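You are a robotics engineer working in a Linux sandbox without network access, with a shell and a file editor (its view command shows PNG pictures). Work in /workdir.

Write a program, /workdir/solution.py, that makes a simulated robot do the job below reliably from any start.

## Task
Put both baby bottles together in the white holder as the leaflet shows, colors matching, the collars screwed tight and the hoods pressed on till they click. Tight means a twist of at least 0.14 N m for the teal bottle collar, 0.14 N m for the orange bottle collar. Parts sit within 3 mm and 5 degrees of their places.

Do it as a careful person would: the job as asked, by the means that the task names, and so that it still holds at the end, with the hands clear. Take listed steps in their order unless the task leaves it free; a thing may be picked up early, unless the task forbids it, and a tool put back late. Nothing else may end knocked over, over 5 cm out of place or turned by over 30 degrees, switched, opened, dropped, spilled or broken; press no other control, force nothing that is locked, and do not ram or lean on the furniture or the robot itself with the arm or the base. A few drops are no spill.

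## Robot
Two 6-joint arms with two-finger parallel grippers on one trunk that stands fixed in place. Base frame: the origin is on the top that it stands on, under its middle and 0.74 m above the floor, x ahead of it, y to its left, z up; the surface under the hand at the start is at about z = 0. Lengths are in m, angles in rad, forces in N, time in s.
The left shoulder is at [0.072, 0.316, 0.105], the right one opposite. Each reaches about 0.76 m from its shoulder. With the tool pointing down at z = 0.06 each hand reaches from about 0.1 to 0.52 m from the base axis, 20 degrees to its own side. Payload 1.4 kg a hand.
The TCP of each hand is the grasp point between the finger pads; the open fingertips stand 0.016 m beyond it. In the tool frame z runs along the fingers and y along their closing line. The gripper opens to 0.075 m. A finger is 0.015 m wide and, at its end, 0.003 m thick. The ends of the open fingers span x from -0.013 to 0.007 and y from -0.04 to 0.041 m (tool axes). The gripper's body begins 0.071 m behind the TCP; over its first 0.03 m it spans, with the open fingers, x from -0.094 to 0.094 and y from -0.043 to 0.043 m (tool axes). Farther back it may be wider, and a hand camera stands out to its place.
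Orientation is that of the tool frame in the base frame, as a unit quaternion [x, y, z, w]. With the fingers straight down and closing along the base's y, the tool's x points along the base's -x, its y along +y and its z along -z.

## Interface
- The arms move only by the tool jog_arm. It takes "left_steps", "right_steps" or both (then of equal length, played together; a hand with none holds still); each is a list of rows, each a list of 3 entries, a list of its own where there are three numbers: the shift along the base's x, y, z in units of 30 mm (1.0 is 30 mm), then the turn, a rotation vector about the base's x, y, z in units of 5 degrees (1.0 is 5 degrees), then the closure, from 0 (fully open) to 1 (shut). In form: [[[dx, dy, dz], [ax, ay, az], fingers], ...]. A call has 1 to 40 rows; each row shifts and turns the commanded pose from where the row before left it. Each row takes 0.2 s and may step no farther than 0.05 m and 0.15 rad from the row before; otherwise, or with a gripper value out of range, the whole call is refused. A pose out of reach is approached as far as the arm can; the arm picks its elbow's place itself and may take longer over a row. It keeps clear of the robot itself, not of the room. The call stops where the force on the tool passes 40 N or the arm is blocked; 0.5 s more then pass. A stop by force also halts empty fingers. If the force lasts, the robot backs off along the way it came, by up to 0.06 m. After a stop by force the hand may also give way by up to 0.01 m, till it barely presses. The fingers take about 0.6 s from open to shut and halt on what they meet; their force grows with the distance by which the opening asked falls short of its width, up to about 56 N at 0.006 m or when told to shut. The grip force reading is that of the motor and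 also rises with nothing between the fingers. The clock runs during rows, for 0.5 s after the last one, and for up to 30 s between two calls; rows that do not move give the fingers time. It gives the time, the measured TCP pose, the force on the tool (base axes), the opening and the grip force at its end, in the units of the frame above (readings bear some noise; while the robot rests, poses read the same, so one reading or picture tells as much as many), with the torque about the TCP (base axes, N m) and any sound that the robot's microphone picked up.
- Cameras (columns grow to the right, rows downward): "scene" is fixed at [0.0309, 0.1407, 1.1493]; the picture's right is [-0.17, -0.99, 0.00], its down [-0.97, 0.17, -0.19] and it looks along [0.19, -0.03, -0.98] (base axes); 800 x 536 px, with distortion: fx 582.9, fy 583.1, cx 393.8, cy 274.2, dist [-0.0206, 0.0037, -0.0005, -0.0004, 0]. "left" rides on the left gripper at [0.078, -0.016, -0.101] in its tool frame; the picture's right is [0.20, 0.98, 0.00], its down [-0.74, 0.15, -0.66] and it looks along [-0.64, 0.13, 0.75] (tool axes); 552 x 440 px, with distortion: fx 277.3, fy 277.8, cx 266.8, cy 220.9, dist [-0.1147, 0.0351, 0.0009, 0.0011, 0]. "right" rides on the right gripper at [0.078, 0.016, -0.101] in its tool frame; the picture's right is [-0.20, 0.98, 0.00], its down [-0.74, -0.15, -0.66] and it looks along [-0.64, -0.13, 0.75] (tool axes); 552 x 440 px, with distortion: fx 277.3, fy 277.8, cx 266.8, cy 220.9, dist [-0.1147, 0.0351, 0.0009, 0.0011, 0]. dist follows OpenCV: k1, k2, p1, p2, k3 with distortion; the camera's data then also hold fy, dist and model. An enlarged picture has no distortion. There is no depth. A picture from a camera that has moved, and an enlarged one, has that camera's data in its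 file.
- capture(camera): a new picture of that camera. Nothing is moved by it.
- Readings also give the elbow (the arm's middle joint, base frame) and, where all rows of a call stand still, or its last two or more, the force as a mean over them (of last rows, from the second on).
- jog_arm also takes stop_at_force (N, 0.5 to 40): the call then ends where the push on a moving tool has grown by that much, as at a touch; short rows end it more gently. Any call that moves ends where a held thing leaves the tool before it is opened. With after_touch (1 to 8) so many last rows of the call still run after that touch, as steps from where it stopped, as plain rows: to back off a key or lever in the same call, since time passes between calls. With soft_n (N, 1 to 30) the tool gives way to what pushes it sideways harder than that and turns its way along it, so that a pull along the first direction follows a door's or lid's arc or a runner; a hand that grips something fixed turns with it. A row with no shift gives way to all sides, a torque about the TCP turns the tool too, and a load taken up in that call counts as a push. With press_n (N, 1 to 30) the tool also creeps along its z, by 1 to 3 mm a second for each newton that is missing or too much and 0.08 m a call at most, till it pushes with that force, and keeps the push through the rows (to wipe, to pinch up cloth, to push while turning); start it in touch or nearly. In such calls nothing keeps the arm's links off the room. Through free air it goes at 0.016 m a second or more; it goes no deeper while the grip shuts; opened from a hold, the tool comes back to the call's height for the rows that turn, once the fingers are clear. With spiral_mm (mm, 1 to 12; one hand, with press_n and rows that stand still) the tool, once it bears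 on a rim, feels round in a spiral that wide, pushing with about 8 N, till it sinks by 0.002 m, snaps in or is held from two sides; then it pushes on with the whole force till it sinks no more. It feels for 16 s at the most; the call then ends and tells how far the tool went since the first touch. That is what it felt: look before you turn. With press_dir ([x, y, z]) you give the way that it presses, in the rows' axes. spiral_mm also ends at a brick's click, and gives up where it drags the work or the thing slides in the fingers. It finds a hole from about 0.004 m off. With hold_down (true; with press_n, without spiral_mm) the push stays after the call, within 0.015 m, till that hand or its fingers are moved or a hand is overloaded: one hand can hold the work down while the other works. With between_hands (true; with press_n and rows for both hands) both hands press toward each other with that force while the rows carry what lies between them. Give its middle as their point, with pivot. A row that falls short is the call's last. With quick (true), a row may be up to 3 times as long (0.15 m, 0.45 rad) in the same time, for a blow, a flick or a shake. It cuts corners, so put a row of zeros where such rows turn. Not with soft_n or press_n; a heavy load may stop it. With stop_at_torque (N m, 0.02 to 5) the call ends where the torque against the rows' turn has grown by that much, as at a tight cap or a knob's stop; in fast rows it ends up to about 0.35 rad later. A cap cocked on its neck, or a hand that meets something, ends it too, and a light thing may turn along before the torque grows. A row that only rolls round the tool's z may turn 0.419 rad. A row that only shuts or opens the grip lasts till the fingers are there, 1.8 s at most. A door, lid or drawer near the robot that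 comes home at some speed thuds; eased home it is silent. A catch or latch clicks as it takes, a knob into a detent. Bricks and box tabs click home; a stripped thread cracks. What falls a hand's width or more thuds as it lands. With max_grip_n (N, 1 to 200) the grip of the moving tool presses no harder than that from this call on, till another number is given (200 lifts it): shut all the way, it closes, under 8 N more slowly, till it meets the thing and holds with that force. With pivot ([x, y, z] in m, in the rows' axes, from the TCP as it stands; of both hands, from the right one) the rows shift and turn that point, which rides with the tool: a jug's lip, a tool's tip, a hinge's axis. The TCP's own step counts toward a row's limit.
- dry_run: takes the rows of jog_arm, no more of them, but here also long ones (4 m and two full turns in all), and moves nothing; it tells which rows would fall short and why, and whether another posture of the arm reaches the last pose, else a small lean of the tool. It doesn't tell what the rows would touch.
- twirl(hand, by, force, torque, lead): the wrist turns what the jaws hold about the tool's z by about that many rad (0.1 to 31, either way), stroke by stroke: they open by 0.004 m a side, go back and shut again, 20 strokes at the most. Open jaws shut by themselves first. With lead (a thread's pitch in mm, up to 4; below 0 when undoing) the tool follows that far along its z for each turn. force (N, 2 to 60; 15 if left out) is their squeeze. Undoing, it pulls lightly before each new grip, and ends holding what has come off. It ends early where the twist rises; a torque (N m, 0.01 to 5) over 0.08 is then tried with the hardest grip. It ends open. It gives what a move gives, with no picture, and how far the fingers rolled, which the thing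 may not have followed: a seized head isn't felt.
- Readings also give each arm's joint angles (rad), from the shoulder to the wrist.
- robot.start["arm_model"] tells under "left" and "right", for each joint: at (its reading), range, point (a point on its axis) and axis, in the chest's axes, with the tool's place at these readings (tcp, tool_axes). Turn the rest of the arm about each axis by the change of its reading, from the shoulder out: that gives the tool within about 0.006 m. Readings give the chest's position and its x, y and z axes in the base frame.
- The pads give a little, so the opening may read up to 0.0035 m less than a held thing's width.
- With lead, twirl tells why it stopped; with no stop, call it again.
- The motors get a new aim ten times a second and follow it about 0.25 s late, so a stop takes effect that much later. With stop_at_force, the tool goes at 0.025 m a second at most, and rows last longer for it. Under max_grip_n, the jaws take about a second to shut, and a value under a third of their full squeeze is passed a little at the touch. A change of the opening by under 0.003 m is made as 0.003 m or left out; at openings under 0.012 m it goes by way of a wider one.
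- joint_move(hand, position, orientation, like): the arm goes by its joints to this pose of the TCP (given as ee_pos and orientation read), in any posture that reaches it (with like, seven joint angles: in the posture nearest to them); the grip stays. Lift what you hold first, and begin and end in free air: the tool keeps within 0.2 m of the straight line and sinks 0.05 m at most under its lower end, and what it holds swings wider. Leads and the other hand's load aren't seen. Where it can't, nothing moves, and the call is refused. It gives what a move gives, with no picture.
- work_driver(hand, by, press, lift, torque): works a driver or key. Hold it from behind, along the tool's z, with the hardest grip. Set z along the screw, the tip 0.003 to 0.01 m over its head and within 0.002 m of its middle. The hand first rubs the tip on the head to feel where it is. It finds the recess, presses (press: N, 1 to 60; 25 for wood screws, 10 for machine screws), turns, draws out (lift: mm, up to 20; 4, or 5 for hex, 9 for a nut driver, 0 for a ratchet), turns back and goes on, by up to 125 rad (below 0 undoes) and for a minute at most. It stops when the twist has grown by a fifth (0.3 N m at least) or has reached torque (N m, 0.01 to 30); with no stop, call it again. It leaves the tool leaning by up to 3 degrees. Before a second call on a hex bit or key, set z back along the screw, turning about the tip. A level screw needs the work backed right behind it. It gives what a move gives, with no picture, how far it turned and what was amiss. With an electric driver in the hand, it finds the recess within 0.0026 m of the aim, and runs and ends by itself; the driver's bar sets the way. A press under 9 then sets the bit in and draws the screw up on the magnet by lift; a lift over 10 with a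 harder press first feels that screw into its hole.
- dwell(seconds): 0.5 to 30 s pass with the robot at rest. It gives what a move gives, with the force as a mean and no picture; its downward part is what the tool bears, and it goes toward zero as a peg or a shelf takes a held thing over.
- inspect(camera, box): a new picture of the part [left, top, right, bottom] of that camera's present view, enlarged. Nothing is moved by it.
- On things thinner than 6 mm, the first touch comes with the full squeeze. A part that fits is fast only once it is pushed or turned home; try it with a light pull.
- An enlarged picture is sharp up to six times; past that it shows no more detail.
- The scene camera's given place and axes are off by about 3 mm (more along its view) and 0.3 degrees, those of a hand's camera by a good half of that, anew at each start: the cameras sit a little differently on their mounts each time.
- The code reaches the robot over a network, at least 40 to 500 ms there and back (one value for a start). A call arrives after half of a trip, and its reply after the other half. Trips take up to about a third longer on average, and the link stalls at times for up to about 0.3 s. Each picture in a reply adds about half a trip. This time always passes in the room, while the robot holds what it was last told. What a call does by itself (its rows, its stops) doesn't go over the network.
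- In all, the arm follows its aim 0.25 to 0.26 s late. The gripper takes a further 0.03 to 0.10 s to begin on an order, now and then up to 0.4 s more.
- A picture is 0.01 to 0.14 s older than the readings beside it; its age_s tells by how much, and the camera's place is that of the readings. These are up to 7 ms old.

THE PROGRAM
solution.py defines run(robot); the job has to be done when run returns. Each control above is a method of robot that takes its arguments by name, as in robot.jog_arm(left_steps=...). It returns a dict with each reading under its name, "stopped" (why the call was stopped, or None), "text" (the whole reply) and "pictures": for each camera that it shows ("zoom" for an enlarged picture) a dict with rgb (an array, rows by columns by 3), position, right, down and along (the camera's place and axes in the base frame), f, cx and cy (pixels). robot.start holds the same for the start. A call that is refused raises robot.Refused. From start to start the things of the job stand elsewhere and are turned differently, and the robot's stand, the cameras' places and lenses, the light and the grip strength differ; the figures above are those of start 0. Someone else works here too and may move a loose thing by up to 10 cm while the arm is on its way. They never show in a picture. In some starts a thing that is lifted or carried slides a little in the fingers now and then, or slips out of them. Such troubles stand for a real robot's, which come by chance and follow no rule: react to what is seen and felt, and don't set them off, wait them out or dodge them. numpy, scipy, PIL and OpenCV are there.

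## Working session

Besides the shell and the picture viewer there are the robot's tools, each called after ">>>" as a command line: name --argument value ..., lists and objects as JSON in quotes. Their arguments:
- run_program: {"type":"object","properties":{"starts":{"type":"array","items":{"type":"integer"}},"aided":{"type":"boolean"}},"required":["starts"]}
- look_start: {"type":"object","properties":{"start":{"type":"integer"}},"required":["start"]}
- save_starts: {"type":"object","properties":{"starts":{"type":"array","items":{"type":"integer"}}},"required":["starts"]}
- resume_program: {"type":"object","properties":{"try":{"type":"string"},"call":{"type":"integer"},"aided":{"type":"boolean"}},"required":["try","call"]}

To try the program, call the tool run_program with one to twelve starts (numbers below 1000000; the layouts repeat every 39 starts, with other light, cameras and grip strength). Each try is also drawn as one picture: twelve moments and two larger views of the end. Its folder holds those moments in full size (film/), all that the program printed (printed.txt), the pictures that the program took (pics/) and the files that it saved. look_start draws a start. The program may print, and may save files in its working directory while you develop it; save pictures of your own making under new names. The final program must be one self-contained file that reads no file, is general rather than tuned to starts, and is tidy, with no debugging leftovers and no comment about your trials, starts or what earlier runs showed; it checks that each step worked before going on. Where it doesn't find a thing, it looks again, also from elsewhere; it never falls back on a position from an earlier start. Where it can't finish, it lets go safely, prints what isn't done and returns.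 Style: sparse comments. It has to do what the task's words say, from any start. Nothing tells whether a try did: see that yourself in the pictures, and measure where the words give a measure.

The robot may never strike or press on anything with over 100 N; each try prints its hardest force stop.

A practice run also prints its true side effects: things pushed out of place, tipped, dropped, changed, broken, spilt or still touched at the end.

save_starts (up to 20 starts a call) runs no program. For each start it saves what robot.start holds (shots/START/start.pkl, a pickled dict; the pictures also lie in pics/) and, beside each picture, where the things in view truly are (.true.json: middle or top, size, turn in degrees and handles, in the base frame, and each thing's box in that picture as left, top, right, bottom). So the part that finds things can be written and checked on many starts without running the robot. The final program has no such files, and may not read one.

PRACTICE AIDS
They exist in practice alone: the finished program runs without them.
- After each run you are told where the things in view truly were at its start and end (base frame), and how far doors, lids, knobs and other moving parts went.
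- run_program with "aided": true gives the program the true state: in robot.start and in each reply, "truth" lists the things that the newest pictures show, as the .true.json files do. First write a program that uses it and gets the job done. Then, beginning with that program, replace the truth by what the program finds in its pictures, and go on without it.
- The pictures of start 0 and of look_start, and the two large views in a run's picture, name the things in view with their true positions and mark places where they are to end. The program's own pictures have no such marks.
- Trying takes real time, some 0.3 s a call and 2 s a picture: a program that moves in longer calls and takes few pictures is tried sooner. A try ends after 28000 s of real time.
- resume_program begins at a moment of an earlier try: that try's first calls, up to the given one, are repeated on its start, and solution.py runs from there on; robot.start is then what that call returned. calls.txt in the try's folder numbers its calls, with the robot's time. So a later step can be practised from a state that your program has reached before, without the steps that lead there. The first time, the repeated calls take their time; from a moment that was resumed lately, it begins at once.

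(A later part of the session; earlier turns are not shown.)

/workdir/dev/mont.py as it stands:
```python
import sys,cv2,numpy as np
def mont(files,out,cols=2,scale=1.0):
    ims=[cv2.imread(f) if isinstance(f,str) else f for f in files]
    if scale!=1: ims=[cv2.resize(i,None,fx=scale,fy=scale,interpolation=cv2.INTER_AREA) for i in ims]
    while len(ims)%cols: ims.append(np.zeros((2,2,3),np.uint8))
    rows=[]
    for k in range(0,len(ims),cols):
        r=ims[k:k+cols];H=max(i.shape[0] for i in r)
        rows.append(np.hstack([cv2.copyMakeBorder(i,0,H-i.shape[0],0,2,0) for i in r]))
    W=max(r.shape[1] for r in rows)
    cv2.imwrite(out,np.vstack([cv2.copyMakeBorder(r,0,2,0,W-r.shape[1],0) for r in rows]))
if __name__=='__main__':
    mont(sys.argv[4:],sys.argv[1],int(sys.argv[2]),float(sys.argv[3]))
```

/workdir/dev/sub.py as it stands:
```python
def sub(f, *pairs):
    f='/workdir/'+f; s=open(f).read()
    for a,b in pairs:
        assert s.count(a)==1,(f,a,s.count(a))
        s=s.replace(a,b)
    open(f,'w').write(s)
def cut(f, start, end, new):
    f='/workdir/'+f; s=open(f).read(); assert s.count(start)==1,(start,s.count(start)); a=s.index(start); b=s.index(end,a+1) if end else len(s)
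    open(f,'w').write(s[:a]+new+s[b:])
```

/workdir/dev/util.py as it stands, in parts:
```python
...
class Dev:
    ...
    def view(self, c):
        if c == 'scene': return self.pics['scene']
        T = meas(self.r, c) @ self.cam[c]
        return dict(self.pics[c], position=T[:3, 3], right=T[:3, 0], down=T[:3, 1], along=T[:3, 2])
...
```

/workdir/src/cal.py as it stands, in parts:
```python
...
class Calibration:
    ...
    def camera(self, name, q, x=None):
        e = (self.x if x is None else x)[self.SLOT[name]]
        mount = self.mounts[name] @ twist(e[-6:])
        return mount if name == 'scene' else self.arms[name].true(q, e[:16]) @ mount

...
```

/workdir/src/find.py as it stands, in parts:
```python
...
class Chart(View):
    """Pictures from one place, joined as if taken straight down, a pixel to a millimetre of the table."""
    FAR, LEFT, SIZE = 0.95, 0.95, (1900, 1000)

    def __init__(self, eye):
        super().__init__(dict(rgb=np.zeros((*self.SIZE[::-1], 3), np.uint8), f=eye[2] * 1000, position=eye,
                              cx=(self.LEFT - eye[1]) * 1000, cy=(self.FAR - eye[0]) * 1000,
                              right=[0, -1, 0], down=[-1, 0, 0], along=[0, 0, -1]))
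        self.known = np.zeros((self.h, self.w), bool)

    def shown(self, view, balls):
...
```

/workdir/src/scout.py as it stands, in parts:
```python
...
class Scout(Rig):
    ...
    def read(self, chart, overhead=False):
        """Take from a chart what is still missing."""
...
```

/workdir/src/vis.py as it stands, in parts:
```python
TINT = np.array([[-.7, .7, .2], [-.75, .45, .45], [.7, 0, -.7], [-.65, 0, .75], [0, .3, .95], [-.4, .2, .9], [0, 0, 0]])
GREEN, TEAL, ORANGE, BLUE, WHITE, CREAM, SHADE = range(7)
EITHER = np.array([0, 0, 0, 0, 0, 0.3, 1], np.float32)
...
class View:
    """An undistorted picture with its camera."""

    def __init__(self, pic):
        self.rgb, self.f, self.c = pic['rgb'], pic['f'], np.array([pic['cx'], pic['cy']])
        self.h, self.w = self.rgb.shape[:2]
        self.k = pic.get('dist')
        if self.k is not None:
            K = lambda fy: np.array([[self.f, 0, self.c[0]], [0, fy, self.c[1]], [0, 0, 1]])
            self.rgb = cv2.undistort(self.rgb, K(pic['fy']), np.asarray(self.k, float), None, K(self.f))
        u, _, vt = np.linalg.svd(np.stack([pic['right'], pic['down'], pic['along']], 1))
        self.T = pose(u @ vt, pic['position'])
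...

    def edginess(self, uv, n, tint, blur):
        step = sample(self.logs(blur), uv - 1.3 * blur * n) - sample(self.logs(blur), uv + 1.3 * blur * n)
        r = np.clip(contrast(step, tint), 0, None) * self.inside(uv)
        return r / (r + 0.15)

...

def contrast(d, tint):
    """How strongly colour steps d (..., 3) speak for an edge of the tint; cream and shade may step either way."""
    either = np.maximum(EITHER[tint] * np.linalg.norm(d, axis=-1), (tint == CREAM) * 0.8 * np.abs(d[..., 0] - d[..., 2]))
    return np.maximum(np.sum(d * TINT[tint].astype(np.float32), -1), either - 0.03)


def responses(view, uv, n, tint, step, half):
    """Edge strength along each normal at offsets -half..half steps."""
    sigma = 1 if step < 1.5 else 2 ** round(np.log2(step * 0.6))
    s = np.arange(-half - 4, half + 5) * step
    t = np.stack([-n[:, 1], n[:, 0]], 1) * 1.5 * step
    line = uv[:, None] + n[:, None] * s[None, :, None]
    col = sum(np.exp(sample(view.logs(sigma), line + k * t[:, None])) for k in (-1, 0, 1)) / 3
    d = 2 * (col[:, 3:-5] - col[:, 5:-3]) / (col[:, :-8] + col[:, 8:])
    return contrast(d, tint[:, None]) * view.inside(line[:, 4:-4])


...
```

```bash
cd /workdir && cat src/job.py
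```

```text
class Hands(Planner):
    """Takes parts, keeps track of them in the fingers and sets them down."""

    def spot(self, arm, part):
        """Find a loose part where it was thought to be."""
        wide = loose(part.T, 7, 4, 8, 7)
        if self.see(self.close_up(arm.side, [part], 0.025), part, wide):
            return
        part.refute()
        raise Trouble(f'the {part.name} is not where it was')

    def take(self, arm, part, lean):
        self.park(self.partner(arm))
        self.fingers(arm, part.span)
        for attempt in range(3):
            score, tools = self.ways_to_take(arm, part, part.T, lean)
            if score.max() < 0:
                raise Trouble(f'no way to grip the {part.name}')
            near = np.array([gap(T, self.tool(arm))[1] for T in tools]) * min(attempt, 1)
            tool, rise = tools[np.argmax(np.where(score > 0, score - near, -9))], part.headroom(part.T)
            far, turned = gap(lifted(tool, rise), self.tool(arm))
            if attempt and far < 0.015 and turned < 0.2:
                break
            self.travel(arm, arm.solve(lifted(tool, rise))[0], floor=carry(part.T, part.outline())[:, 2].max())
            self.spot(arm, part)
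        if not self.check_table():
            raise Trouble('a part has been moved')
        self.line(arm, lifted(tool, rise))
        self.line(arm, lifted(tool, 0.016))
        part.failed.append(tool)
        if not self.lower(arm, tool):
            raise Trouble(f'the fingers do not get round the {part.name}')
        self.settle(arm, tool, 0.001)
        self.fingers(arm, 0, part.squeeze)
        if not part.width - 0.011 < arm.opening < part.width + 0.004:
            part.cov = loose(part.T, 6, 2, 10, 3)
            raise Trouble(f'missed the {part.name}')
        part.failed.pop()
        self.attach(arm, part)
        self.line(arm, lifted(self.tool(arm), rise))
        self.watch(arm, part)

    def attach(self, arm, part):
        """The fingers centre the part and square its axis to the closing line."""
        T = inv(self.tool(arm)) @ part.T
        middle, z = carry(T, part.level * UP) * [1, 0, 1], unit(T[:3, 2] * [1, 0, 1])
        part.hand, part.T = arm, pose(np.stack([np.cross([0, 1, 0], z), [0, 1, 0], z], 1), middle - part.level * z)
        part.cov = part.spread(1.2, 0.5, 1.2, 0.7, 1.5)

    def watch(self, arm, part, view=None):
        """Make sure of the held part, which may have slid in the fingers."""
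        if arm.opening < 0.005:
            self.dropped(part)
        view = view or self.close_up(arm.side, [part], 0.02)
        part.cov = part.cov + part.spread(0.4, 0.1, 0.4, 0.2, 0.7)
        if not any(self.see(view, part, part.spread(mm, 0.7, mm, 1.5, 2 * mm), least) for mm, least in ((4, 0.6), (10, 0.45))):
            raise Trouble(f'the {part.name} does not show in the fingers')

    def bring(self, arm, part, seat):
        """Carry the held part to hang above the seat; gives its axes there."""
        self.park(self.partner(arm))
        score, poses = self.ways_to_put(arm, part, seat, inv(part.T))
        if score.max() < 0:
            raise Trouble(f'no way to set the {part.name} down')
        T = poses[np.argmax(score)]
        self.travel(arm, arm.solve(lifted(T, seat.rise) @ inv(part.T))[0], speed=0.7)
        return T[:3, :3]

    def let_go(self, arm, part):
        if arm.opening < 0.005:
            self.dropped(part)
        part.rest(self.where(part))
        part.cov = loose(part.T, 3, 1.5, 4, 2)
        self.fingers(arm, part.span)
        self.line(arm, lifted(self.tool(arm), part.headroom(part.T)))

    def set_down(self, arm, part, T):
        """Leave the held part on the table at T."""
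        axes = self.bring(arm, part, Seat(T, 0.03))
        self.watch(arm, part)
        self.line(arm, pose(axes, T[:3, 3] + 0.018 * UP) @ inv(part.T))
        self.lower(arm, pose(axes, T[:3, 3] + 0.001 * UP) @ inv(part.T))
        self.let_go(arm, part)

    def set_aside(self, arm, part):
        """Leave the held part at a free spot nearby, standing if that can be done."""
        options, here = [], self.where(part)[:3, 3]
        for k, rest in enumerate(part.attitudes()):
            for T in self.free_spots(part, rest[:3, :3])[:40]:
                score = self.ways_to_put(arm, part, Seat(T, 0.03), inv(part.T))[0].max()
                if score > 0:
                    options.append((score - 2 * k - np.linalg.norm(T[:3, 3] - here), T))
        if not options:
            raise Trouble(f'no room for the {part.name}')
        T = max(options, key=lambda o: o[0])[1]
        axes = self.bring(arm, part, Seat(T, 0.03))
        self.lower(arm, pose(axes, T[:3, 3] + 0.001 * UP) @ inv(part.T))
        self.let_go(arm, part)


class Job(Hands):
    # Heights above its place at which a part is first lined up, looked at again and let go.
    APPROACH = {'bottle': (0.045, 0.034, 0.001), 'vent': (None, 0.035, 0.011), 'teat': (0.025, 0.014, 0.001),
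                'collar': (0.06, 0.022, 0.0), 'hood': (0.055, 0.02, 0.0)}
    TIGHT, PATIENCE = 0.2, 8

    def seat(self, part, stack):
        if not stack.members:
            stack.T = self.cal.holder() @ standing([stack.x, 0, stack.FLOOR])
        return Seat(stack.above(stack.height(part)), self.APPROACH[part.kind][0] or part.shape.height + 0.005, stack.members)

    def see_stack(self, view, stack):
        stack.steady()
        return self.see(view, stack, loose(stack.T, 4, 1, 0, 1), 0.33)

    def line_up(self, arm, part, stack):
        """Look at the held part and at its place."""
        view = self.close_up(arm.side, [part] + [stack] * bool(stack.members), 0.02)
        self.watch(arm, part, view)
        there = self.see_stack(view, stack) if stack.members else None
        for camera in (arm.side, 'scene'):
            if there is None:
                self.cal.loosen(1)
                there = self.look_at_holder(camera)
        if there is False:
            raise Trouble(f'the place of the {part.name} is not where it was')

    def agrees(self, part, T, within, degrees):
        miss = carry(self.where(part), part.level * UP) - carry(T, part.level * UP)
        return np.hypot(*miss[:2]) < within and abs(miss[2]) < 0.7 * within and self.where(part)[2, 2] > np.cos(np.radians(degrees))

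    def place(self, arm, part, stack):
        _, near, drop = self.APPROACH[part.kind]
        axes = self.bring(arm, part, self.seat(part, stack))
        tool = lambda z, x=0, y=0: pose(axes, self.seat(part, stack).T[:3, 3] + axes @ [x, y, z]) @ inv(part.T)
        self.line_up(arm, part, stack)
        self.line(arm, tool(self.seat(part, stack).rise - 0.004))
        for aside in 0.0025 * np.array([[0, 0], [1, 0], [-1, 0], [0, 1], [0, -1]]):
            self.line(arm, tool(near))
            self.line_up(arm, part, stack)
            self.settle(arm, tool(near - 0.003, *aside), 0.001)
            if self.lower(arm, tool(drop, *aside)):
                if part.kind == 'collar':
                    self.see(self.close_up(arm.side, [part], 0.02), part, part.spread(4, 0.7, 4, 1.5, 12), 0.6)
                if self.agrees(part, lifted(self.seat(part, stack).T, drop), 0.005, 6):
                    return self.let_go(arm, part)
            part.cov = part.cov + part.spread(1.5, 0.3, 1.5, 0.7, 4)
        self.line(arm, tool(self.seat(part, stack).rise))
        raise Trouble(f'the {part.name} does not go down')

    def sits(self, arm, part, stack):
        """Whether the part is seen to be in its place, from where the hand is or from elsewhere."""
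        for attempt in range(3):
            part.T, part.cov = self.seat(part, stack).T, part.spread(1.2, 1.2, 0.7, 1, 1)
            if attempt:
                Q, _ = self.viewpoints(arm, carry(part.T, part.outline()[-28:]), 0.16, 0.3, part)
                if len(Q):
                    self.travel(arm, self.rng.choice(Q))
            view = self.close_up(arm.side, [part, stack] if stack.members else [part], 0.02)
            if stack.members and self.see_stack(view, stack):
                part.T = self.seat(part, stack).T
            if self.see(view, part, part.spread(4, 4, 5, 9, 9)):
                if self.agrees(part, self.seat(part, stack).T, 0.0045, 4.5):
                    return True
                if attempt:
                    return False
        part.lose(part.T)
        return False

    def mount(self, step):
        """Put one part of this step in its place, the one that is easiest to get there."""
        options = []
        for stack in [s for s in self.stacks if len(s.members) == step]:
            for part in [p for p in self.parts if p.name == stack.parts[step].name and not p.seated and p.T is not None]:
                if not any(plan.score > 0.9 for plan, _, _ in options):
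                    options.append((self.plan(part, self.seat(part, stack)), part, stack))
        if not options:
            raise Trouble(f'a {self.stacks[0].parts[step].kind} is not to be found')
        plan, part, stack = max(options, key=lambda o: o[0].score)
        if not (arm := plan.arm):
            part.refute()
            raise Trouble(f'no way to get the {part.name} to its place')
        part.use(plan.hold)
        self.take(arm, part, plan.lean)
        if plan.relay is not None:
            return self.set_down(arm, part, plan.relay)
        self.heard = ''
        self.place(arm, part, stack)
        if not self.sits(arm, part, stack):
            raise Trouble(f'the {part.name} does not sit right')
        if not stack.members:
            stack.T = part.T
        part.seated, stack.members[part] = True, stack.height(part)
        stack.steady()

    def straddle(self, arm, stack, grip):
        """Bring the open fingers round the stack's top; grip gives their pose from the stack as last seen."""
        self.park(self.partner(arm))
        self.fingers(arm, 0.075)
        hovers = lifted(grip(), 0.04) @ pose(rot(np.arange(0, 0.7, 0.1)[:, None] * [0, -1, 0]), np.zeros(3))
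        Q, free = arm.solve(hovers)
        self.travel(arm, Q[np.argmax(np.minimum(free, 0.08))])
        if not self.see_stack(self.close_up(arm.side, [stack], 0.02), stack):
            raise Trouble(f'the {stack.colour} bottle does not show')
        self.line(arm, lifted(grip(), 0.003))
        self.settle(arm, grip(), 0.001)
        return hovers[np.argmax(np.minimum(free, 0.08))]

    def clamp(self, arm, part, force):
        self.fingers(arm, 0, force)
        if abs(arm.opening - part.width) > 0.006:
            raise Trouble(f'missed the {part.name}')

    def stroke(self, arm, part, poses, push):
        """Grip the part and turn it through the poses while pushing it down; gives the twist felt at the end."""
        self.settle(arm, poses[0], 0.0015)
        self.clamp(arm, part, min(2 * push + 8, 52))
        Q = arm.solve(poses)[0]
        pressed = arm.leaning(Q, push)
        stopped = self.follow(arm, np.array([Q[0], pressed[0]]), 0.2) or self.follow(arm, pressed, 0.75)
        twist = self.now[arm.side + '_torque'][2]
        if not stopped:
            self.follow(arm, np.array([pressed[-1], Q[-1]]), 0.2)
        self.fingers(arm, 0.075)
        if stopped:
            raise Trouble(f'stopped while turning the {part.name} ({stopped})')
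        return twist

    def sunk(self, arm, stack, part):
        """How far the part is seen to lie below the height at which it was set on the stack."""
        view = self.close_up(arm.side, [stack], 0.02)
        stack.members[part] = z = stack.height(part) - stack.TRAVEL / 2
        stack.steady()
        part.cov = part.spread(2, 2, 3, 1, 1)
        if self.see(view, part, part.spread(4, 4, 5, 3, 3)):
            return stack.FLOOR + z + stack.TRAVEL / 2 - part.T[2, 3]

    def screw(self, stack):
        """Turn the collar stroke by stroke. Pressed onto the holder the bottle holds still, and it slips before the thread can strip."""
        collar = list(stack.members)[-1]
        frame = lambda turned: stack.above(stack.height(collar) - 0.006 - min(turned * stack.PITCH / (2 * np.pi), stack.TRAVEL))
        arm, lean, headings = self.sweep(stack, collar, frame(7))
        poses = lambda: np.array([frame(stack.turned + headings[0] - h) @ collar.grasp(h, lean) for h in headings])
        middle, twists, push = len(headings) // 2, [], 14
        hover = self.straddle(arm, stack, lambda: poses()[middle])
        self.glide(arm, poses()[middle::-1], 0.9)
        while True:
            twists.append(self.stroke(arm, collar, poses(), push))
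            stack.turned += headings[0] - headings[-1]
            if stack.turned < 10 or stack.running is None:
                stack.running = min(np.median(twists), 0.15)
            tight = stack.turned > 11 and twists[-1] - stack.running > self.TIGHT
            if tight or stack.turned > 36:
                break
            push = min(push + 4 * (stack.turned > 11.5), 30)
            self.glide(arm, poses()[::-1], 1.0)
        self.glide(arm, poses()[:middle - 1:-1], 0.9)
        self.line(arm, hover)
        sunk = self.sunk(arm, stack, collar)
        stack.members[collar] = stack.height(collar) - stack.TRAVEL
        stack.steady()
        if max(twists) - stack.running < 0.15:
            stack.turned = 0.0
            raise Trouble(f'the {collar.name} does not get tight')
        stack.fast.add(collar)

    def press(self, stack):
        """Grip the hood and push it down harder and harder till it clicks."""
        hood = list(stack.members)[-1]
        arm, lean, heading = self.stiffest(stack, hood)
        hover = self.straddle(arm, stack, lambda: stack.above(stack.height(hood)) @ hood.grasp(heading, lean))
        self.clamp(arm, hood, 48)
        aim = q = self.joints(arm)
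        for force in range(10, 60, 5):
            if 'snap' in self.heard or self.now[arm.side + '_force'][2] > 35:
                break
            last, aim = aim, arm.leaning(q, force)
            if self.follow(arm, np.array([last, aim]), 0.2):
                aim = self.joints(arm)
                break
        self.follow(arm, np.array([aim, self.joints(arm)]), 0.2)
        self.fingers(arm, 0.075)
        self.line(arm, hover)
        if 'snap' not in self.heard:
            raise Trouble(f'the {hood.name} does not click')
        stack.members[hood] -= 0.0015
        stack.fast.add(hood)

    def advance(self):
        """Do the next thing that the leaflet shows; false when there is none."""
        for stack in self.stacks:
            for part in list(stack.members)[-1:]:
                if part.kind in ('collar', 'hood') and part not in stack.fast:
                    (self.screw if part.kind == 'collar' else self.press)(stack)
                    return True
        step = min(len(stack.members) for stack in self.stacks)
        if step < 5:
            self.mount(step)
        return step < 5

    def free_hands(self):
        for arm in self.arms.values():
            part = self.held(arm)
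            if part and arm.opening > 0.005:
                self.set_aside(arm, part)
            elif part:
                part.lose(self.where(part))
            self.fingers(arm, 0.075)

    def undone(self):
        out = []
        for stack in self.stacks:
            out += [f'the {part.name} is not on the {stack.colour} side' for part in stack.parts[len(stack.members):]]
            out += [f'the {part.name} is not fast' for part in stack.members if part.kind in ('collar', 'hood') and part not in stack.fast]
        return out

    def retire(self):
        for _ in range(3):
            try:
                self.free_hands()
                for arm in self.arms.values():
                    self.park(arm)
                return
            except Exception as trouble:
                print('Trouble:', trouble)

    def work(self):
        for _ in range(self.PATIENCE):
            try:
                self.free_hands()
                self.survey()
                while self.advance():
                    pass
                break
            except Exception as trouble:
                print('Trouble:', trouble)
        self.retire()
        print('Not done: ' + '; '.join(self.undone()) if self.undone() else 'Both bottles are together.')


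def run(robot):
    Job(robot).work()
```

```bash
cd /workdir && cat src/plan.py && cat dev/lib.py && cat mk
```

```text
HEADINGS = np.radians(np.arange(0, 360, 10))
SPINS = placed(0, 0, HEADINGS)


class Seat:
    """Where a part is to go, how high above that it is lined up, and what it goes onto."""

    def __init__(self, T, rise, under=()):
        self.T, self.rise, self.under = T, rise, list(under)


class Plan:
    """A hold on a part, an arm, the tool's lean from the part's axis and, if the part has to be set down on the way, where."""

    def __init__(self, score, hold=None, arm=None, lean=0.0, relay=None):
        self.score, self.hold, self.arm, self.lean, self.relay = score, hold, arm, lean, relay


class Planner(Scout):
    """Chooses grips. Scores below zero mean no way, those of one and more a comfortable way."""

    def ease(self, arm, T, rise, blocks, opening):
        """Scores of tool poses T (..., 4, 4) that are reached from straight above."""
        Q, free = arm.solve(np.stack([lifted(T.reshape(-1, 4, 4), z) for z in np.linspace(0, rise, 4)], 1))
        free = np.where(np.abs(np.diff(Q, axis=1)).max((1, 2)) < 1.0, free.min(1), -1)
        score = np.full(len(free), -1.0)
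        if (ok := (free > 0.04) & (T[..., 2, 2].ravel() < 0.1)).any():
            clear = clearance(arm, Q[ok].reshape(-1, 6), blocks, None, opening, None, 3).reshape(-1, 4).min(1)
            score[ok] = np.where(clear > 0.001, np.minimum(clear / 0.012, 1) * np.minimum(free[ok] / 0.25, 1) ** 0.5
                                 + 0.1 * np.minimum(free[ok], 0.6) + 2 * np.minimum(clear, 0.03), -1)
        return score.reshape(T.shape[:-2])

    def ways_to_take(self, arm, part, T, lean, coarse=False):
        """Scores and tool poses for gripping the part as it rests at T (..., 4, 4), each turned alike from the vertical."""
        first = T.reshape(-1, 4, 4)[0]
        rolls = np.array([0]) if coarse else np.arange(-5, 6) * 0.15
        upright = abs(first[2, 2]) > 0.8
        tools = T[..., None, :, :] @ part.grasp(HEADINGS[::4 if coarse else 1] if upright else np.pi * (lean < 0) + rolls, lean)
        score = self.ease(arm, tools, part.headroom(first), self.blocks([part]), part.span)
        for bad in part.failed:
            score[np.abs((tools - bad) * [1, 1, 1, 12]).max((-1, -2)) < 0.3] *= 0.1
        return score * (1 if upright else 1 - 0.6 * np.abs(rolls)), tools

    def ways_to_put(self, arm, part, seat, grip):
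        """Scores and part poses for seating the part with the tool at grip in its frame."""
        poses = seat.T @ SPINS
        rise = max(seat.rise, part.headroom(seat.T))
        return self.ease(arm, poses @ grip, rise, self.blocks([part, *seat.under]), part.span), poses

    def sight(self, part, lean):
        """How well the hand's camera sees a part held at that lean meet its place."""
        if part.kind == 'bottle':
            return np.interp(lean, [0.4, 0.55 if part.level > 0.1 else 0.9, 1.0], [1, 0.9, 0.3])
        return 1 - 0.1 * abs(lean - 0.6)

    def grips(self, part, hold, score, leans):
        part.use(hold)
        found = [Plan(score(arm, lean), hold, arm, lean) for arm in self.arms.values() for lean in np.radians(leans)]
        return sorted((g for g in found if g.score > 0), key=lambda g: -g.score)

    def plan(self, part, seat):
        take = lambda arm, lean: self.ways_to_take(arm, part, part.T, lean)[0].max()
        put = lambda arm, lean: self.ways_to_put(arm, part, seat, part.grasp(0.0, lean))[0].max() * self.sight(part, lean)
        leans = np.arange(-60, 91, 10) if part.T[2, 2] > 0.8 else np.arange(-140, 141, 10)
        takes, puts = self.grips(part, part.holds[0], take, leans), self.grips(part, part.holds[0], put, np.arange(0, 91, 10))
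        plans = [Plan(0)] + [Plan(min(a.score, b.score) + 0.1 * (a.score + b.score), a.hold, a.arm, a.lean)
                             for a in takes for b in puts if (a.arm, a.lean) == (b.arm, b.lean)]
        for hold in part.holds:
            if max(p.score for p in plans) < (0.7 if hold is part.holds[0] else 0.4) and puts:
                plans += self.relays(part, self.grips(part, hold, take, leans), puts)
        part.use(part.holds[0])
        return max(plans, key=lambda p: p.score)

    def free_spots(self, part, R):
        """Poses on the table, well clear of all else, for the part turned about the vertical from R."""
        spots = self.rng.uniform([0.12, -0.5, 0], [0.45, 0.5, 2 * np.pi], (600, 3))
        T = placed(*spots.T) @ part.on_table(R)
        P = part.balls()[:, :3] @ np.swapaxes(T[:, :3, :3], 1, 2) + T[:, None, :3, 3]
        clear = np.min([b.distance(P).min(1) for b in self.blocks([part]) + FIXTURES], 0)
        return T[(clear > 0.03) & self.table.bare(P).all(1)][:120]

    def relays(self, part, takes, puts):
        """Plans that set the part down where a better grip can be had."""
        plans = []

        def there(g):
            part.use(g.hold)
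            return np.minimum(g.score, self.ways_to_take(g.arm, part, T, g.lean, True)[0].max(1))

        for R in [np.eye(3)] * (part.kind != 'vent') + [part.T[:3, :3]] * bool(part.T[2, 2] < 0.8):
            T, upright = self.free_spots(part, R), R[2, 2] > 0.8
            if len(T) == 0 or not takes:
                continue
            second = np.max([there(g) for g in puts if (0.3 < g.lean < 0.75 if upright else g.lean > 0.8)] or [-np.ones(len(T))], 0)
            far = np.linalg.norm(T[:, :3, 3] - self.cal.holder()[:3, 3], axis=1)
            for g in takes[:10]:
                score = np.minimum(there(g), second) * (0.65 if g.hold is part.holds[0] else 0.5) * (1 - 0.1 * far)
                plans.append(Plan(score.max(), g.hold, g.arm, g.lean, T[np.argmax(score)]))
        return plans

    def circling(self, arm, part, T, lean, skip):
        """Joint readings of grips all round the part at T, and which of them are free."""
        Q, free = arm.solve(T @ part.grasp(np.radians(np.arange(0, 360, 5)), lean))
        free = free > 0.06
        if free.any():
            free[free] = clearance(arm, Q[free], self.blocks(skip), None, 0.075) > 0.005
        return Q, free

    def sweep(self, stack, collar, T):
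        """Arm, lean and falling headings of the best stroke round the collar."""
        options = []
        for arm in self.arms.values():
            for lean in np.radians([0, 5, 10, 15, 20, 30, 40]):
                Q, free = self.circling(arm, collar, T, lean, stack.members)
                linked = np.tile(free & np.roll(free, -1) & (np.abs(np.roll(Q, -1, 0) - Q).max(1) < 0.25), 2)
                length, first = max((np.argmin(linked[i:i + len(Q)]), i) for i in range(len(Q)))
                spare = max(length - 32, 0) // 2
                headings = np.radians(5 * (first + np.arange(length - spare, spare - 1, -1)))
                options.append((min(length, 26) * (1 - abs(lean - 0.2)), arm, lean, headings))
        score, *best = max(options, key=lambda o: o[0])
        if score < 2:
            raise Trouble(f'no room to turn the {collar.name}')
        return best

    def stiffest(self, stack, hood):
        """Arm, lean and heading of the grip that loads the soft wrist least when it pushes the hood down."""
        options = []
        for arm in self.arms.values():
            for lean in np.radians(np.arange(0, 45, 5)):
                Q, free = self.circling(arm, hood, hood.T, lean, stack.members)
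                strain = np.linalg.norm(arm.levers(Q)[:, 3:], axis=1) + 0.1 * np.maximum(0.2 - arm.freedom(Q), 0)
                options += [(strain[i], arm, lean, np.radians(5 * i)) for i in np.flatnonzero(free)]
        if not options:
            raise Trouble(f'no room to press the {hood.name}')
        return min(options, key=lambda o: o[0])[1:]
for f in ('src/kin.py','src/vis.py','src/arm.py','src/cal.py','src/parts.py','src/find.py','src/rig.py','src/scout.py','src/plan.py','src/job.py','dev/aid.py'): exec(open(f).read())
import sys; sys.path.insert(0,'dev'); from mont import mont
np.set_printoptions(suppress=True,linewidth=200)
rng=np.random.default_rng(0)
none=lambda P:np.zeros(len(P),bool)
class Fake:
    def __init__(s,n): s.start=pickle.load(open(f'shots/{n}/start.pkl','rb'))
def logview(e):
    v=View(dict(rgb=e['rgb'],f=e['f'],cx=e['c'][0],cy=e['c'][1],right=e['T'][:3,0],down=e['T'][:3,1],along=e['T'][:3,2],position=e['T'][:3,3])); v.name=e['name']; v.q=e['q']; return v
def draw(im,v,shape,T,col=(255,0,255),r=1):
    for q in image_edges(v,shape.edges(inv(T)[:3,3]),T)[0]: cv2.circle(im,tuple(np.clip(np.round(q),-99,9999).astype(int)),r,col,-1)
#!/bin/sh
cd /workdir; cat src/kin.py src/vis.py src/arm.py src/cal.py src/parts.py src/find.py src/rig.py src/scout.py src/plan.py src/job.py "$@" > solution.py; python -m py_compile solution.py
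```

```bash
cd /workdir && python - <<'E'
exec(open('dev/sub.py').read())
sub('src/vis.py',
('''    """An undistorted picture with its camera."""
''','''    """An undistorted picture with its camera."""
    HUE = 0.8
'''),
('r = np.clip(contrast(step, tint), 0, None)','r = np.clip(self.contrast(step, tint), 0, None)'),
('''    def edginess(self''','''    def contrast(self, d, tint):
        """How strongly colour steps d (..., 3) speak for an edge of the tint; cream and shade may step either way."""
        either = np.maximum(EITHER[tint] * np.linalg.norm(d, axis=-1), (tint == CREAM) * self.HUE * np.abs(d[..., 0] - d[..., 2]))
        return np.maximum(np.sum(d * TINT[tint].astype(np.float32), -1), either - 0.03)

    def edginess(self'''),
('return contrast(d, tint[:, None])','return view.contrast(d, tint[:, None])'))
cut('src/vis.py','def contrast(d, tint):\n    """How','def responses','')
sub('src/find.py',('FAR, LEFT, SIZE = 0.95, 0.95, (1900, 1000)','FAR, LEFT, SIZE, HUE = 0.95, 0.95, (1900, 1000), 0.0'))
E
grep -n "def contrast" src/*.py; ./mk; export OMP_NUM_THREADS=1; (python dev/td8.py 42 50 53 55 58 64 70 74 > /tmp/a.txt &  python dev/td8.py 3 10 31 13 5 0 1 2 > /tmp/b.txt; wait); cat /tmp/a.txt /tmp/b.txt
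```

```text
src/vis.py:47:    def contrast(self, d, tint):
42 l0.92 h0.99 s0.94 pegs1 cl8 sve:hid 16s
50 l0.87 h0.99 s0.89 pegs1 cl12 tbo:hid?(1095,0)?(1094,0)?(4,0) 16s
53 l0.88 h0.92 s0.67 pegs1 cl11 sbo:MISS?(745,0)?(11,0)?(428,90)?(755,90)?(942,0) sve:MISS?(1353,4)?(1188,4) tte:MISS?(746,65)?(872,0) tho:MISS?(2,0) 17s
55 l0.89 h0.99 s0.95 pegs1 cl7 17s
58 l0.89 h0.99 s0.90 pegs1 cl13 17s
64 l0.97 h0.99 s0.87 pegs1 cl10 sbo:MISS?(936,0)?(18,0) tho:MISS?(12,0) 16s
70 l0.65 h0.99 s0.94 pegs1 cl5 tte!BAD(161,65) tte:MISS?(1034,0)?(3,0) 17s
74 l0.66 h0.64 s0.74 pegs1 cl33 oco!BAD(20,0) oho:hid?(914,180) tbo:hid?(1055,90) tve:hid 17s
3 l0.86 h0.95 s0.81 pegs1 cl8 sbo:hid oco:hid tve:hid tte!BAD(256,0) 13s
10 l0.81 h0.82 s0.83 pegs2 cl11 sbo:hid?(1077,90) tbo:hid?(977,90) tte:hid?(600,0)?(605,65)?(190,0) 14s
31 l0.83 h0.95 s0.89 pegs1 cl13 sbo:MISS tte!BAD(371,65) tte:hid tco:hid?(344,90)?(352,90) 15s
13 l0.80 h0.83 s0.90 pegs1 cl11 oco:hid oho:hid tbo:hid tco:hid?(427,90)?(422,90)?(193,90) tho!BAD(189,180) 18s
5 l0.88 pegs0 cl11 sve!BAD(304,0) tbo:hid?(1034,90)?(395,90) tve:hid?(947,0) 17s
0 l0.89 h0.96 s0.82 pegs1 cl6 sbo:hid?(1156,0)?(1055,90)?(1077,90)?(10,0) 16s
1 l0.90 h0.92 s0.84 pegs1 cl6 sbo:MISS?(4,0) tte:MISS?(7,0) tco:hid tho:hid 13s
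2 s0.85 pegs1 cl10 oho:hid?(284,67) 17s
```

```bash
cd /workdir && mkdir -p /tmp/old && cp -r dev /tmp/old/ && rm -rf /tmp/old/src && cp -r src_old2 /tmp/old/src && ln -sfn /workdir/shots /tmp/old/shots && ln -sfn /workdir/tiles /tmp/old/tiles && cp /tmp/d70.png /tmp/n70.png && cp /tmp/d3.png /tmp/n3.png && cp /tmp/d31.png /tmp/n31.png && cp /tmp/d53.png /tmp/n53.png && cd /tmp/old && export OMP_NUM_THREADS=1; (python dev/td8.py 53 70 74 64 > /tmp/a.txt &  python dev/td8.py 3 31 13 5 > /tmp/b.txt; wait); cat /tmp/a.txt /tmp/b.txt; cd /workdir; python dev/mont.py /tmp/m.png 2 1 /tmp/n70.png /tmp/n3.png /tmp/n31.png /tmp/n53.png
```

```text
53 l0.89 h0.92 s0.68 pegs1 cl11 sbo:MISS?(745,0)?(11,0)?(428,90)?(755,90)?(942,0) sve:MISS?(1353,4)?(1188,4) tte:MISS?(741,65)?(872,0) 17s
70 l0.65 h0.99 s0.94 pegs1 cl5 tte!BAD(161,65) tte:MISS?(1034,0)?(3,0) 16s
74 l0.67 h0.64 s0.74 pegs1 cl33 oco!BAD(21,0) oho:hid?(1021,67)?(914,180) tbo:hid?(1055,90) tve:hid 17s
64 l0.97 h0.99 s0.88 pegs1 cl10 sbo:MISS?(936,0)?(18,0) tho:MISS?(11,0) 16s
3 l0.88 h0.95 s0.82 pegs1 cl8 sbo:hid oco:hid tve:hid tte!BAD(256,0) 14s
31 l0.84 h0.95 s0.89 pegs1 cl13 sbo:MISS tte!BAD(371,65) tte:hid tco:hid?(344,90)?(347,90) 16s
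13 l0.81 h0.84 s0.91 pegs1 cl11 oco:hid oho:hid tbo:hid tco:hid?(425,90)?(386,90)?(194,90) tho!BAD(189,180) 17s
5 l0.89 pegs0 cl11 sve!BAD(304,0) tbo:hid?(1034,90)?(395,90) tve:hid?(946,0) 16s
```

View /tmp/m.png

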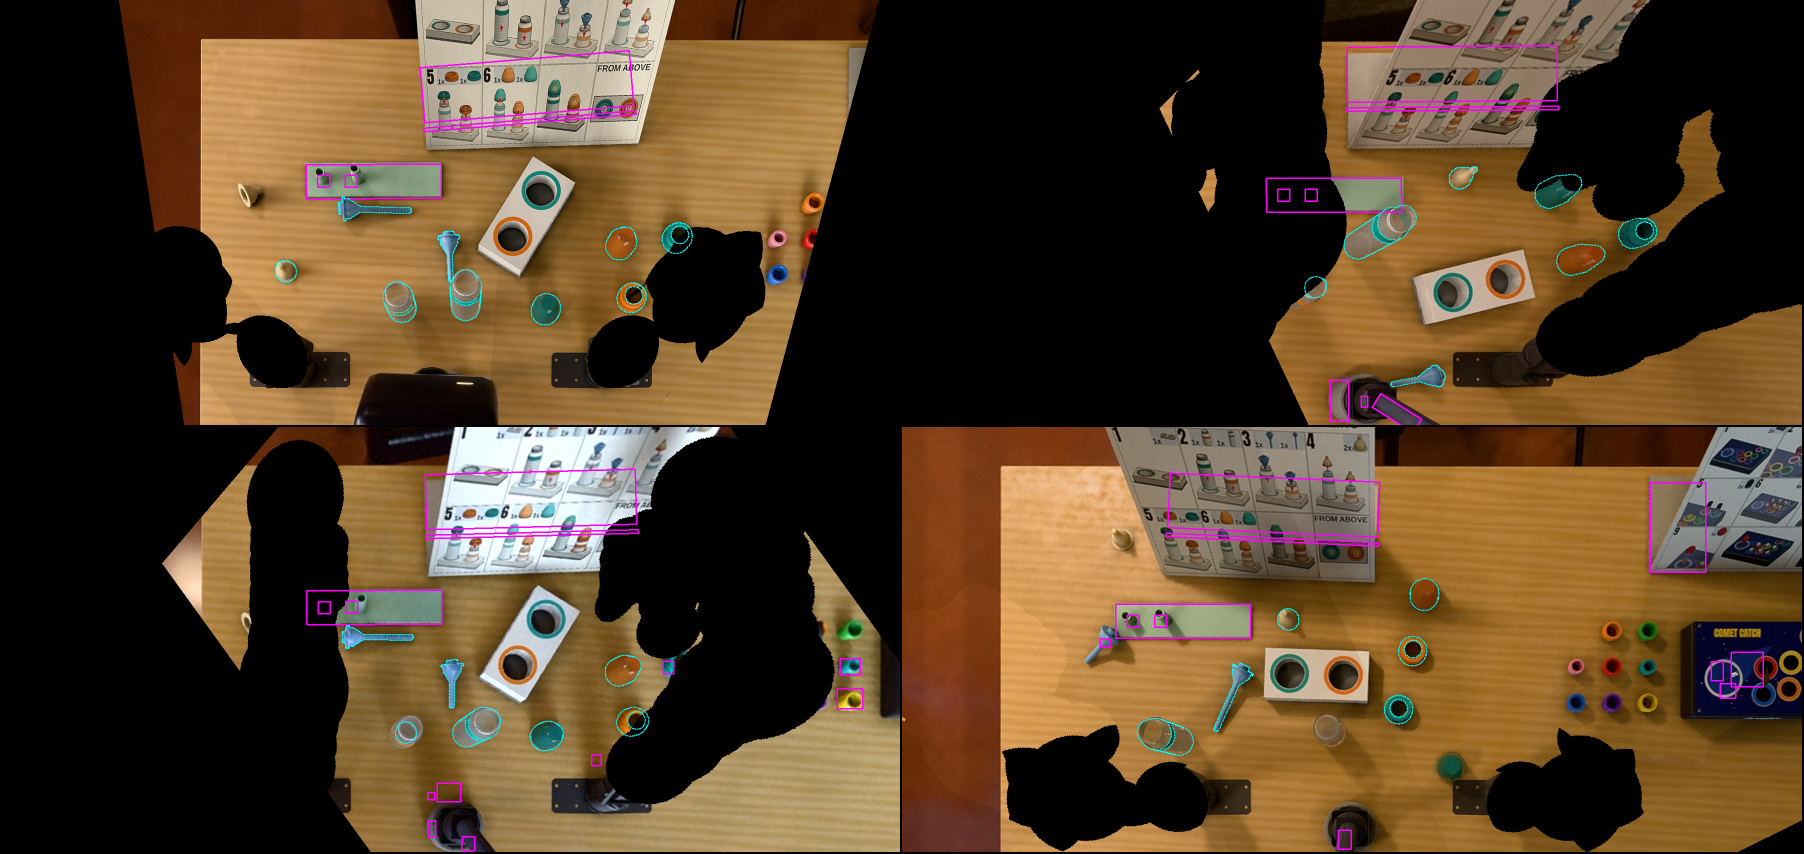

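```bash
cd /workdir && cat tpall; export OMP_NUM_THREADS=1; time ./tpall 'NONE|relay|R ' 2>&1 | cut -c1-260 | head -50
```

```text
#!/bin/sh
export OMP_NUM_THREADS=1; cd /workdir; (python dev/tp.py $(seq 0 2 38) > /tmp/a.txt 2>&1 & python dev/tp.py $(seq 1 2 38) > /tmp/b.txt 2>&1; wait); sort -n /tmp/a.txt /tmp/b.txt | sed 's/ \. / /g; s/ \. / /g; s/ \. / /g; s/ \.~1[0-9][0-9]//g; s/ \.~[89][05]//g' | grep -E "$1"
3 vNONE vL120(0.68)>L60 tL40(0.68)>R30 5s
real	1m14.159s
user	2m26.337s
sys	0m0.611s
```

```bash
cd /workdir && ls runs | tail -30 | tr '\n' ' '; for r in runs/026* runs/027*; do echo "== $r: $(grep -c . $r/printed.txt) $(grep -h -i 'slipped' $r/printed.txt | tr '\n' ';')"; done; cat dev/log.py
```

```text
019_start74 020_start39 020_start43 020_start58 021_start39 021_start43 021_start58 022_start39 022_start43 023_start39 024_start39 025_start43 026_start78 026_start79 026_start80 026_start83 026_start84 026_start85 026_start86 026_start87 027_start78 027_start79 027_start84 027_start85 027_start87 027_start88 027_start89 027_start90 027_start91 027_start94 == runs/026_start78: 9 
== runs/026_start79: 0 
== runs/026_start80: 3 
== runs/026_start83: 7 
== runs/026_start84: 9 
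== runs/026_start85: 9 
== runs/026_start86: 2 
== runs/026_start87: 9 
== runs/027_start78: 10 Trouble: the teat slipped out;
== runs/027_start79: 10 
== runs/027_start84: 14 Trouble: the tall vent slipped out;
== runs/027_start85: 10 
== runs/027_start87: 0 
== runs/027_start88: 0 
== runs/027_start89: 10 
== runs/027_start90: 11 Trouble: the teat slipped out;Trouble: the teat slipped out;Trouble: the orange hood slipped out;
== runs/027_start91: 0 
== runs/027_start94: 0 


import sys, io, os, pickle, time, traceback, base64, zlib
np.set_printoptions(suppress=True, linewidth=200)
TR = open('trace.txt', 'w'); os.makedirs('v', exist_ok=True)
G = dict(calls=0, depth=0, view=0, truth={}, job=None, im=None)
TN = {'tall bottle': 'tall baby bottle', 'short bottle': 'short baby bottle', 'tall vent': 'long vent tube', 'short vent': 'short vent tube', 'teat': 'wide teat'}
def tname(name): return TN.get(name) or name.replace(' ', ' bottle ')
def say(*a):
    print('%4d %4.0f %s' % (G['calls'], G['job'].now['t'] if G['job'] else 0, ' ' * G['depth']) + ' '.join(map(str, a)), file=TR, flush=True)
def mm(v): return '(%s)' % ','.join('%.0f' % (1000 * x) for x in v)
def mm1(v): return '(%s)' % ','.join('%.1f' % (1000 * x) for x in v)
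def short(a):
    if isinstance(a, Part): return a.name
    if isinstance(a, Stack): return a.colour + '-stack'
    if isinstance(a, Plan): return short((a.score, a.arm, a.lean, a.relay)) + ' w%s' % (a.hold and a.hold[2])
    if isinstance(a, Arm): return a.side[0].upper()
    if isinstance(a, (float, np.floating)): return '%.2f' % a
    if isinstance(a, (bool, np.bool_, int, str)) or a is None: return str(a)
    if isinstance(a, np.ndarray) and a.shape == (4, 4): return mm(a[:3, 3])
    if isinstance(a, np.ndarray) and a.shape == (3,): return mm(a)
    if isinstance(a, np.ndarray) and a.ndim == 1: return '[%d]' % len(a)
    if isinstance(a, (tuple, list)) and len(a) < 6: return ' '.join(map(short, a))
    return '_'
def off(job, body):
    part = body if isinstance(body, Part) else next(iter(body.members), None)
    if part is None or part.T is None: return '-'
    T = job.where(part); mid = carry(T, [0, 0, part.shape.height / 2]); tilt = np.degrees(np.arccos(T[2, 2].clip(-1, 1)))
    s = '%s t%.0f' % (mm(mid), tilt)
    c = G['truth'].get(tname(part.name))
    if c:
        o = min(c, key=lambda o: np.linalg.norm(o['centre'] - mid)); s += ' err%s T%d' % (mm(mid - o['centre']), o['tilt'])
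    if part.hand is not None:
        s += ' in%s %.0f' % (mm1(carry(part.T, part.level * UP)), np.degrees(np.arctan2(part.T[0, 2], -part.T[2, 2])))
    return s
def flush_view():
    if G['im'] is not None:
        im = G['im']; k = min(1, 640 / max(im.shape[:2]))
        cv2.imwrite('v/%03d.jpg' % G['view'], cv2.resize(im, None, fx=k, fy=k, interpolation=cv2.INTER_AREA)[..., ::-1]); G['im'] = None
def around(cls, name):
    def deco(f):
        old = getattr(cls, name); setattr(cls, name, lambda self, *a, **k: f(old, self, *a, **k))
    return deco
@around(Rig, 'call')
def _(old, self, control, **k):
    G['job'] = self; r = old(self, control, **k); G['calls'] += 1
    if r.get('pictures') and r.get('truth'):
        for n in {o['name'] for o in r['truth']}: G['truth'][n] = [o for o in r['truth'] if o['name'] == n]
    if r.get('stopped') or r.get('heard'): say('!!', r.get('stopped'), r.get('heard'))
    return r
@around(Rig, 'picture')
def _(old, self, *a, **k):
    flush_view(); v = old(self, *a, **k); G['view'] += 1; G['im'] = v.rgb.copy(); v.number = G['view']; return v
@around(Rig, 'fit')
def _(old, self, view, shape, T, cov, target=None):
    f = old(self, view, shape, T, cov, target); G['fits'] = G.get('fits', '') + ' q%.2f/%.2f' % (f.quality, f.seen)
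    if G['im'] is not None and G['im'].shape == view.rgb.shape:
        E = f.visible(f.T)[0]
        if len(E):
            for q in image_edges(view, E, f.T)[0]: cv2.circle(G['im'], tuple(np.clip(np.round(q), -99, 9999).astype(int).tolist()), 1, (255, 0, 255) if f.quality > 0.4 else (255, 0, 0), -1)
    return f
@around(Rig, 'see')
def _(old, self, view, body, *a, **k):
    G['fits'] = ''; r = old(self, view, body, *a, **k); say('see', short(body), 'v%d' % view.number, view.name[0], r, G['fits'], off(self, body)); return r
@around(Rig, 'see_holder')
def _(old, self, view):
    G['fits'] = ''; r = old(self, view); h = self.cal.holder()[:3, 3]; o = G['truth'].get('bottle holder')
    say('holder v%d' % view.number, view.name[0], r, G['fits'], 's%.0f' % getattr(self.cal, 'surprise', 0), mm(h[:2]), 'err' + mm(h[:2] - o[0]['centre'][:2]) if o else ''); return r
@around(Rig, 'fingers')
def _(old, self, arm, opening, *a, **k):
    old(self, arm, opening, *a, **k)
    if opening == 0 and a[0] < 25: say('shut %.1f' % (1000 * arm.opening))
@around(Rig, 'lower')
def _(old, self, arm, T):
    r = old(self, arm, T); say('lower', r, mm1(self.tool(arm)[:3, 3] - T[:3, 3]), np.round(self.now[arm.side + '_force'])); return r
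@around(Scout, 'read')
def _(old, self, chart, *a, **k):
    before, n, t = self.missing(), len(self.guesses), time.process_time(); rgb = chart.rgb.copy()
    G['charts'] = G.get('charts', 0) + 1
    cv2.imwrite('v/chart%d.jpg' % G['charts'], rgb[..., ::-1], [cv2.IMWRITE_JPEG_QUALITY, 97]); np.savez_compressed('v/chart%d' % G['charts'], eye=chart.T[:3, 3], known=np.packbits(chart.known))
    old(self, chart, *a, **k)
    say('read chart%d %.0fs' % (G['charts'], time.process_time() - t), ' '.join('%s%.2f' % (k[0], v) for k, v in self.shares.items()), 'others', len(self.others), 'missing:', [p.name for p in self.missing()], 'guess:', [s.name + mm(s.T[:2, 3]) for s in self.guesses[n:]])
    for p in before:
        if p.T is not None: say(' +', p.name, off(self, p))
class Saver(pickle.Pickler):
    def persistent_id(self, o):
        if isinstance(o, type) and globals().get(o.__name__) is o: return o.__name__
        if o is G['job'].robot: return 'robot'
        if isinstance(o, np.ndarray) and o.size > 200000 and not any(o is getattr(G['job'].table, k, None) for k in ('table', 'near', 'known')): return 'none'
def save_state(job):
    b = io.BytesIO(); now = job.now; job.now = {k: v for k, v in now.items() if k != 'pictures'}
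    job.lens = {k: v for k, v in job.lens.items()}; Saver(b).dump(job); job.now = now; open('v/state%d.bin' % G['calls'], 'wb').write(zlib.compress(b.getvalue(), 1))
def load_state(robot, data, calls):
    class Loader(pickle.Unpickler):
        def persistent_load(self, i): return robot if i == 'robot' else None if i == 'none' else globals()[i]
    job = Loader(io.BytesIO(zlib.decompress(base64.b64decode(data)))).load(); job.now = {**job.now, **robot.start}; G['calls'] = calls; return job
def traced(name, keep=False):
    cls = next(c for c in Job.__mro__ if name in c.__dict__)
    @around(cls, name)
    def _(old, self, *a, **k):
        G['job'] = self
        if keep: save_state(self)
        if name != 'advance': say(name, *map(short, a)); G['depth'] += 1
        try:
            r = old(self, *a, **k)
            if r is not None and name != 'advance' and short(r) != '_': say('->', short(r))
            return r
        finally: G['depth'] -= name != 'advance'
for _n in 'overview peer calibrate plan take set_down set_aside place sits sweep screw stiffest press'.split(): traced(_n)
@around(Job, 'stroke')
def _(old, self, arm, part, poses, push):
    r = old(self, arm, part, poses, push); say('stroke', push, '%.2f' % r); return r
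@around(Job, 'sunk')
def _(old, self, *a):
    r = old(self, *a); say('sunk', r and '%.1f' % (1000 * r)); return r
for _n in ('advance', 'survey'): traced(_n, True)
_print = print
def print(*a, **k):
    _print(*a, **k)
    if 'file' not in k and str(a[0]).strip(): say('>>>', *a)
    if 'file' not in k and sys.exc_info()[1] and not isinstance(sys.exc_info()[1], Trouble): say('>>>', traceback.format_exc()[-700:])
_run = run
def run(robot):
    try:
        if 'STATE' in globals(): load_state(robot, *STATE).work()
        else: _run(robot)
    except Exception: print(traceback.format_exc()[-900:])
    finally: flush_view(); say('end', __import__('resource').getrusage(0).ru_maxrss // 1024, 'MB'); _print(' ' * 3000)
```

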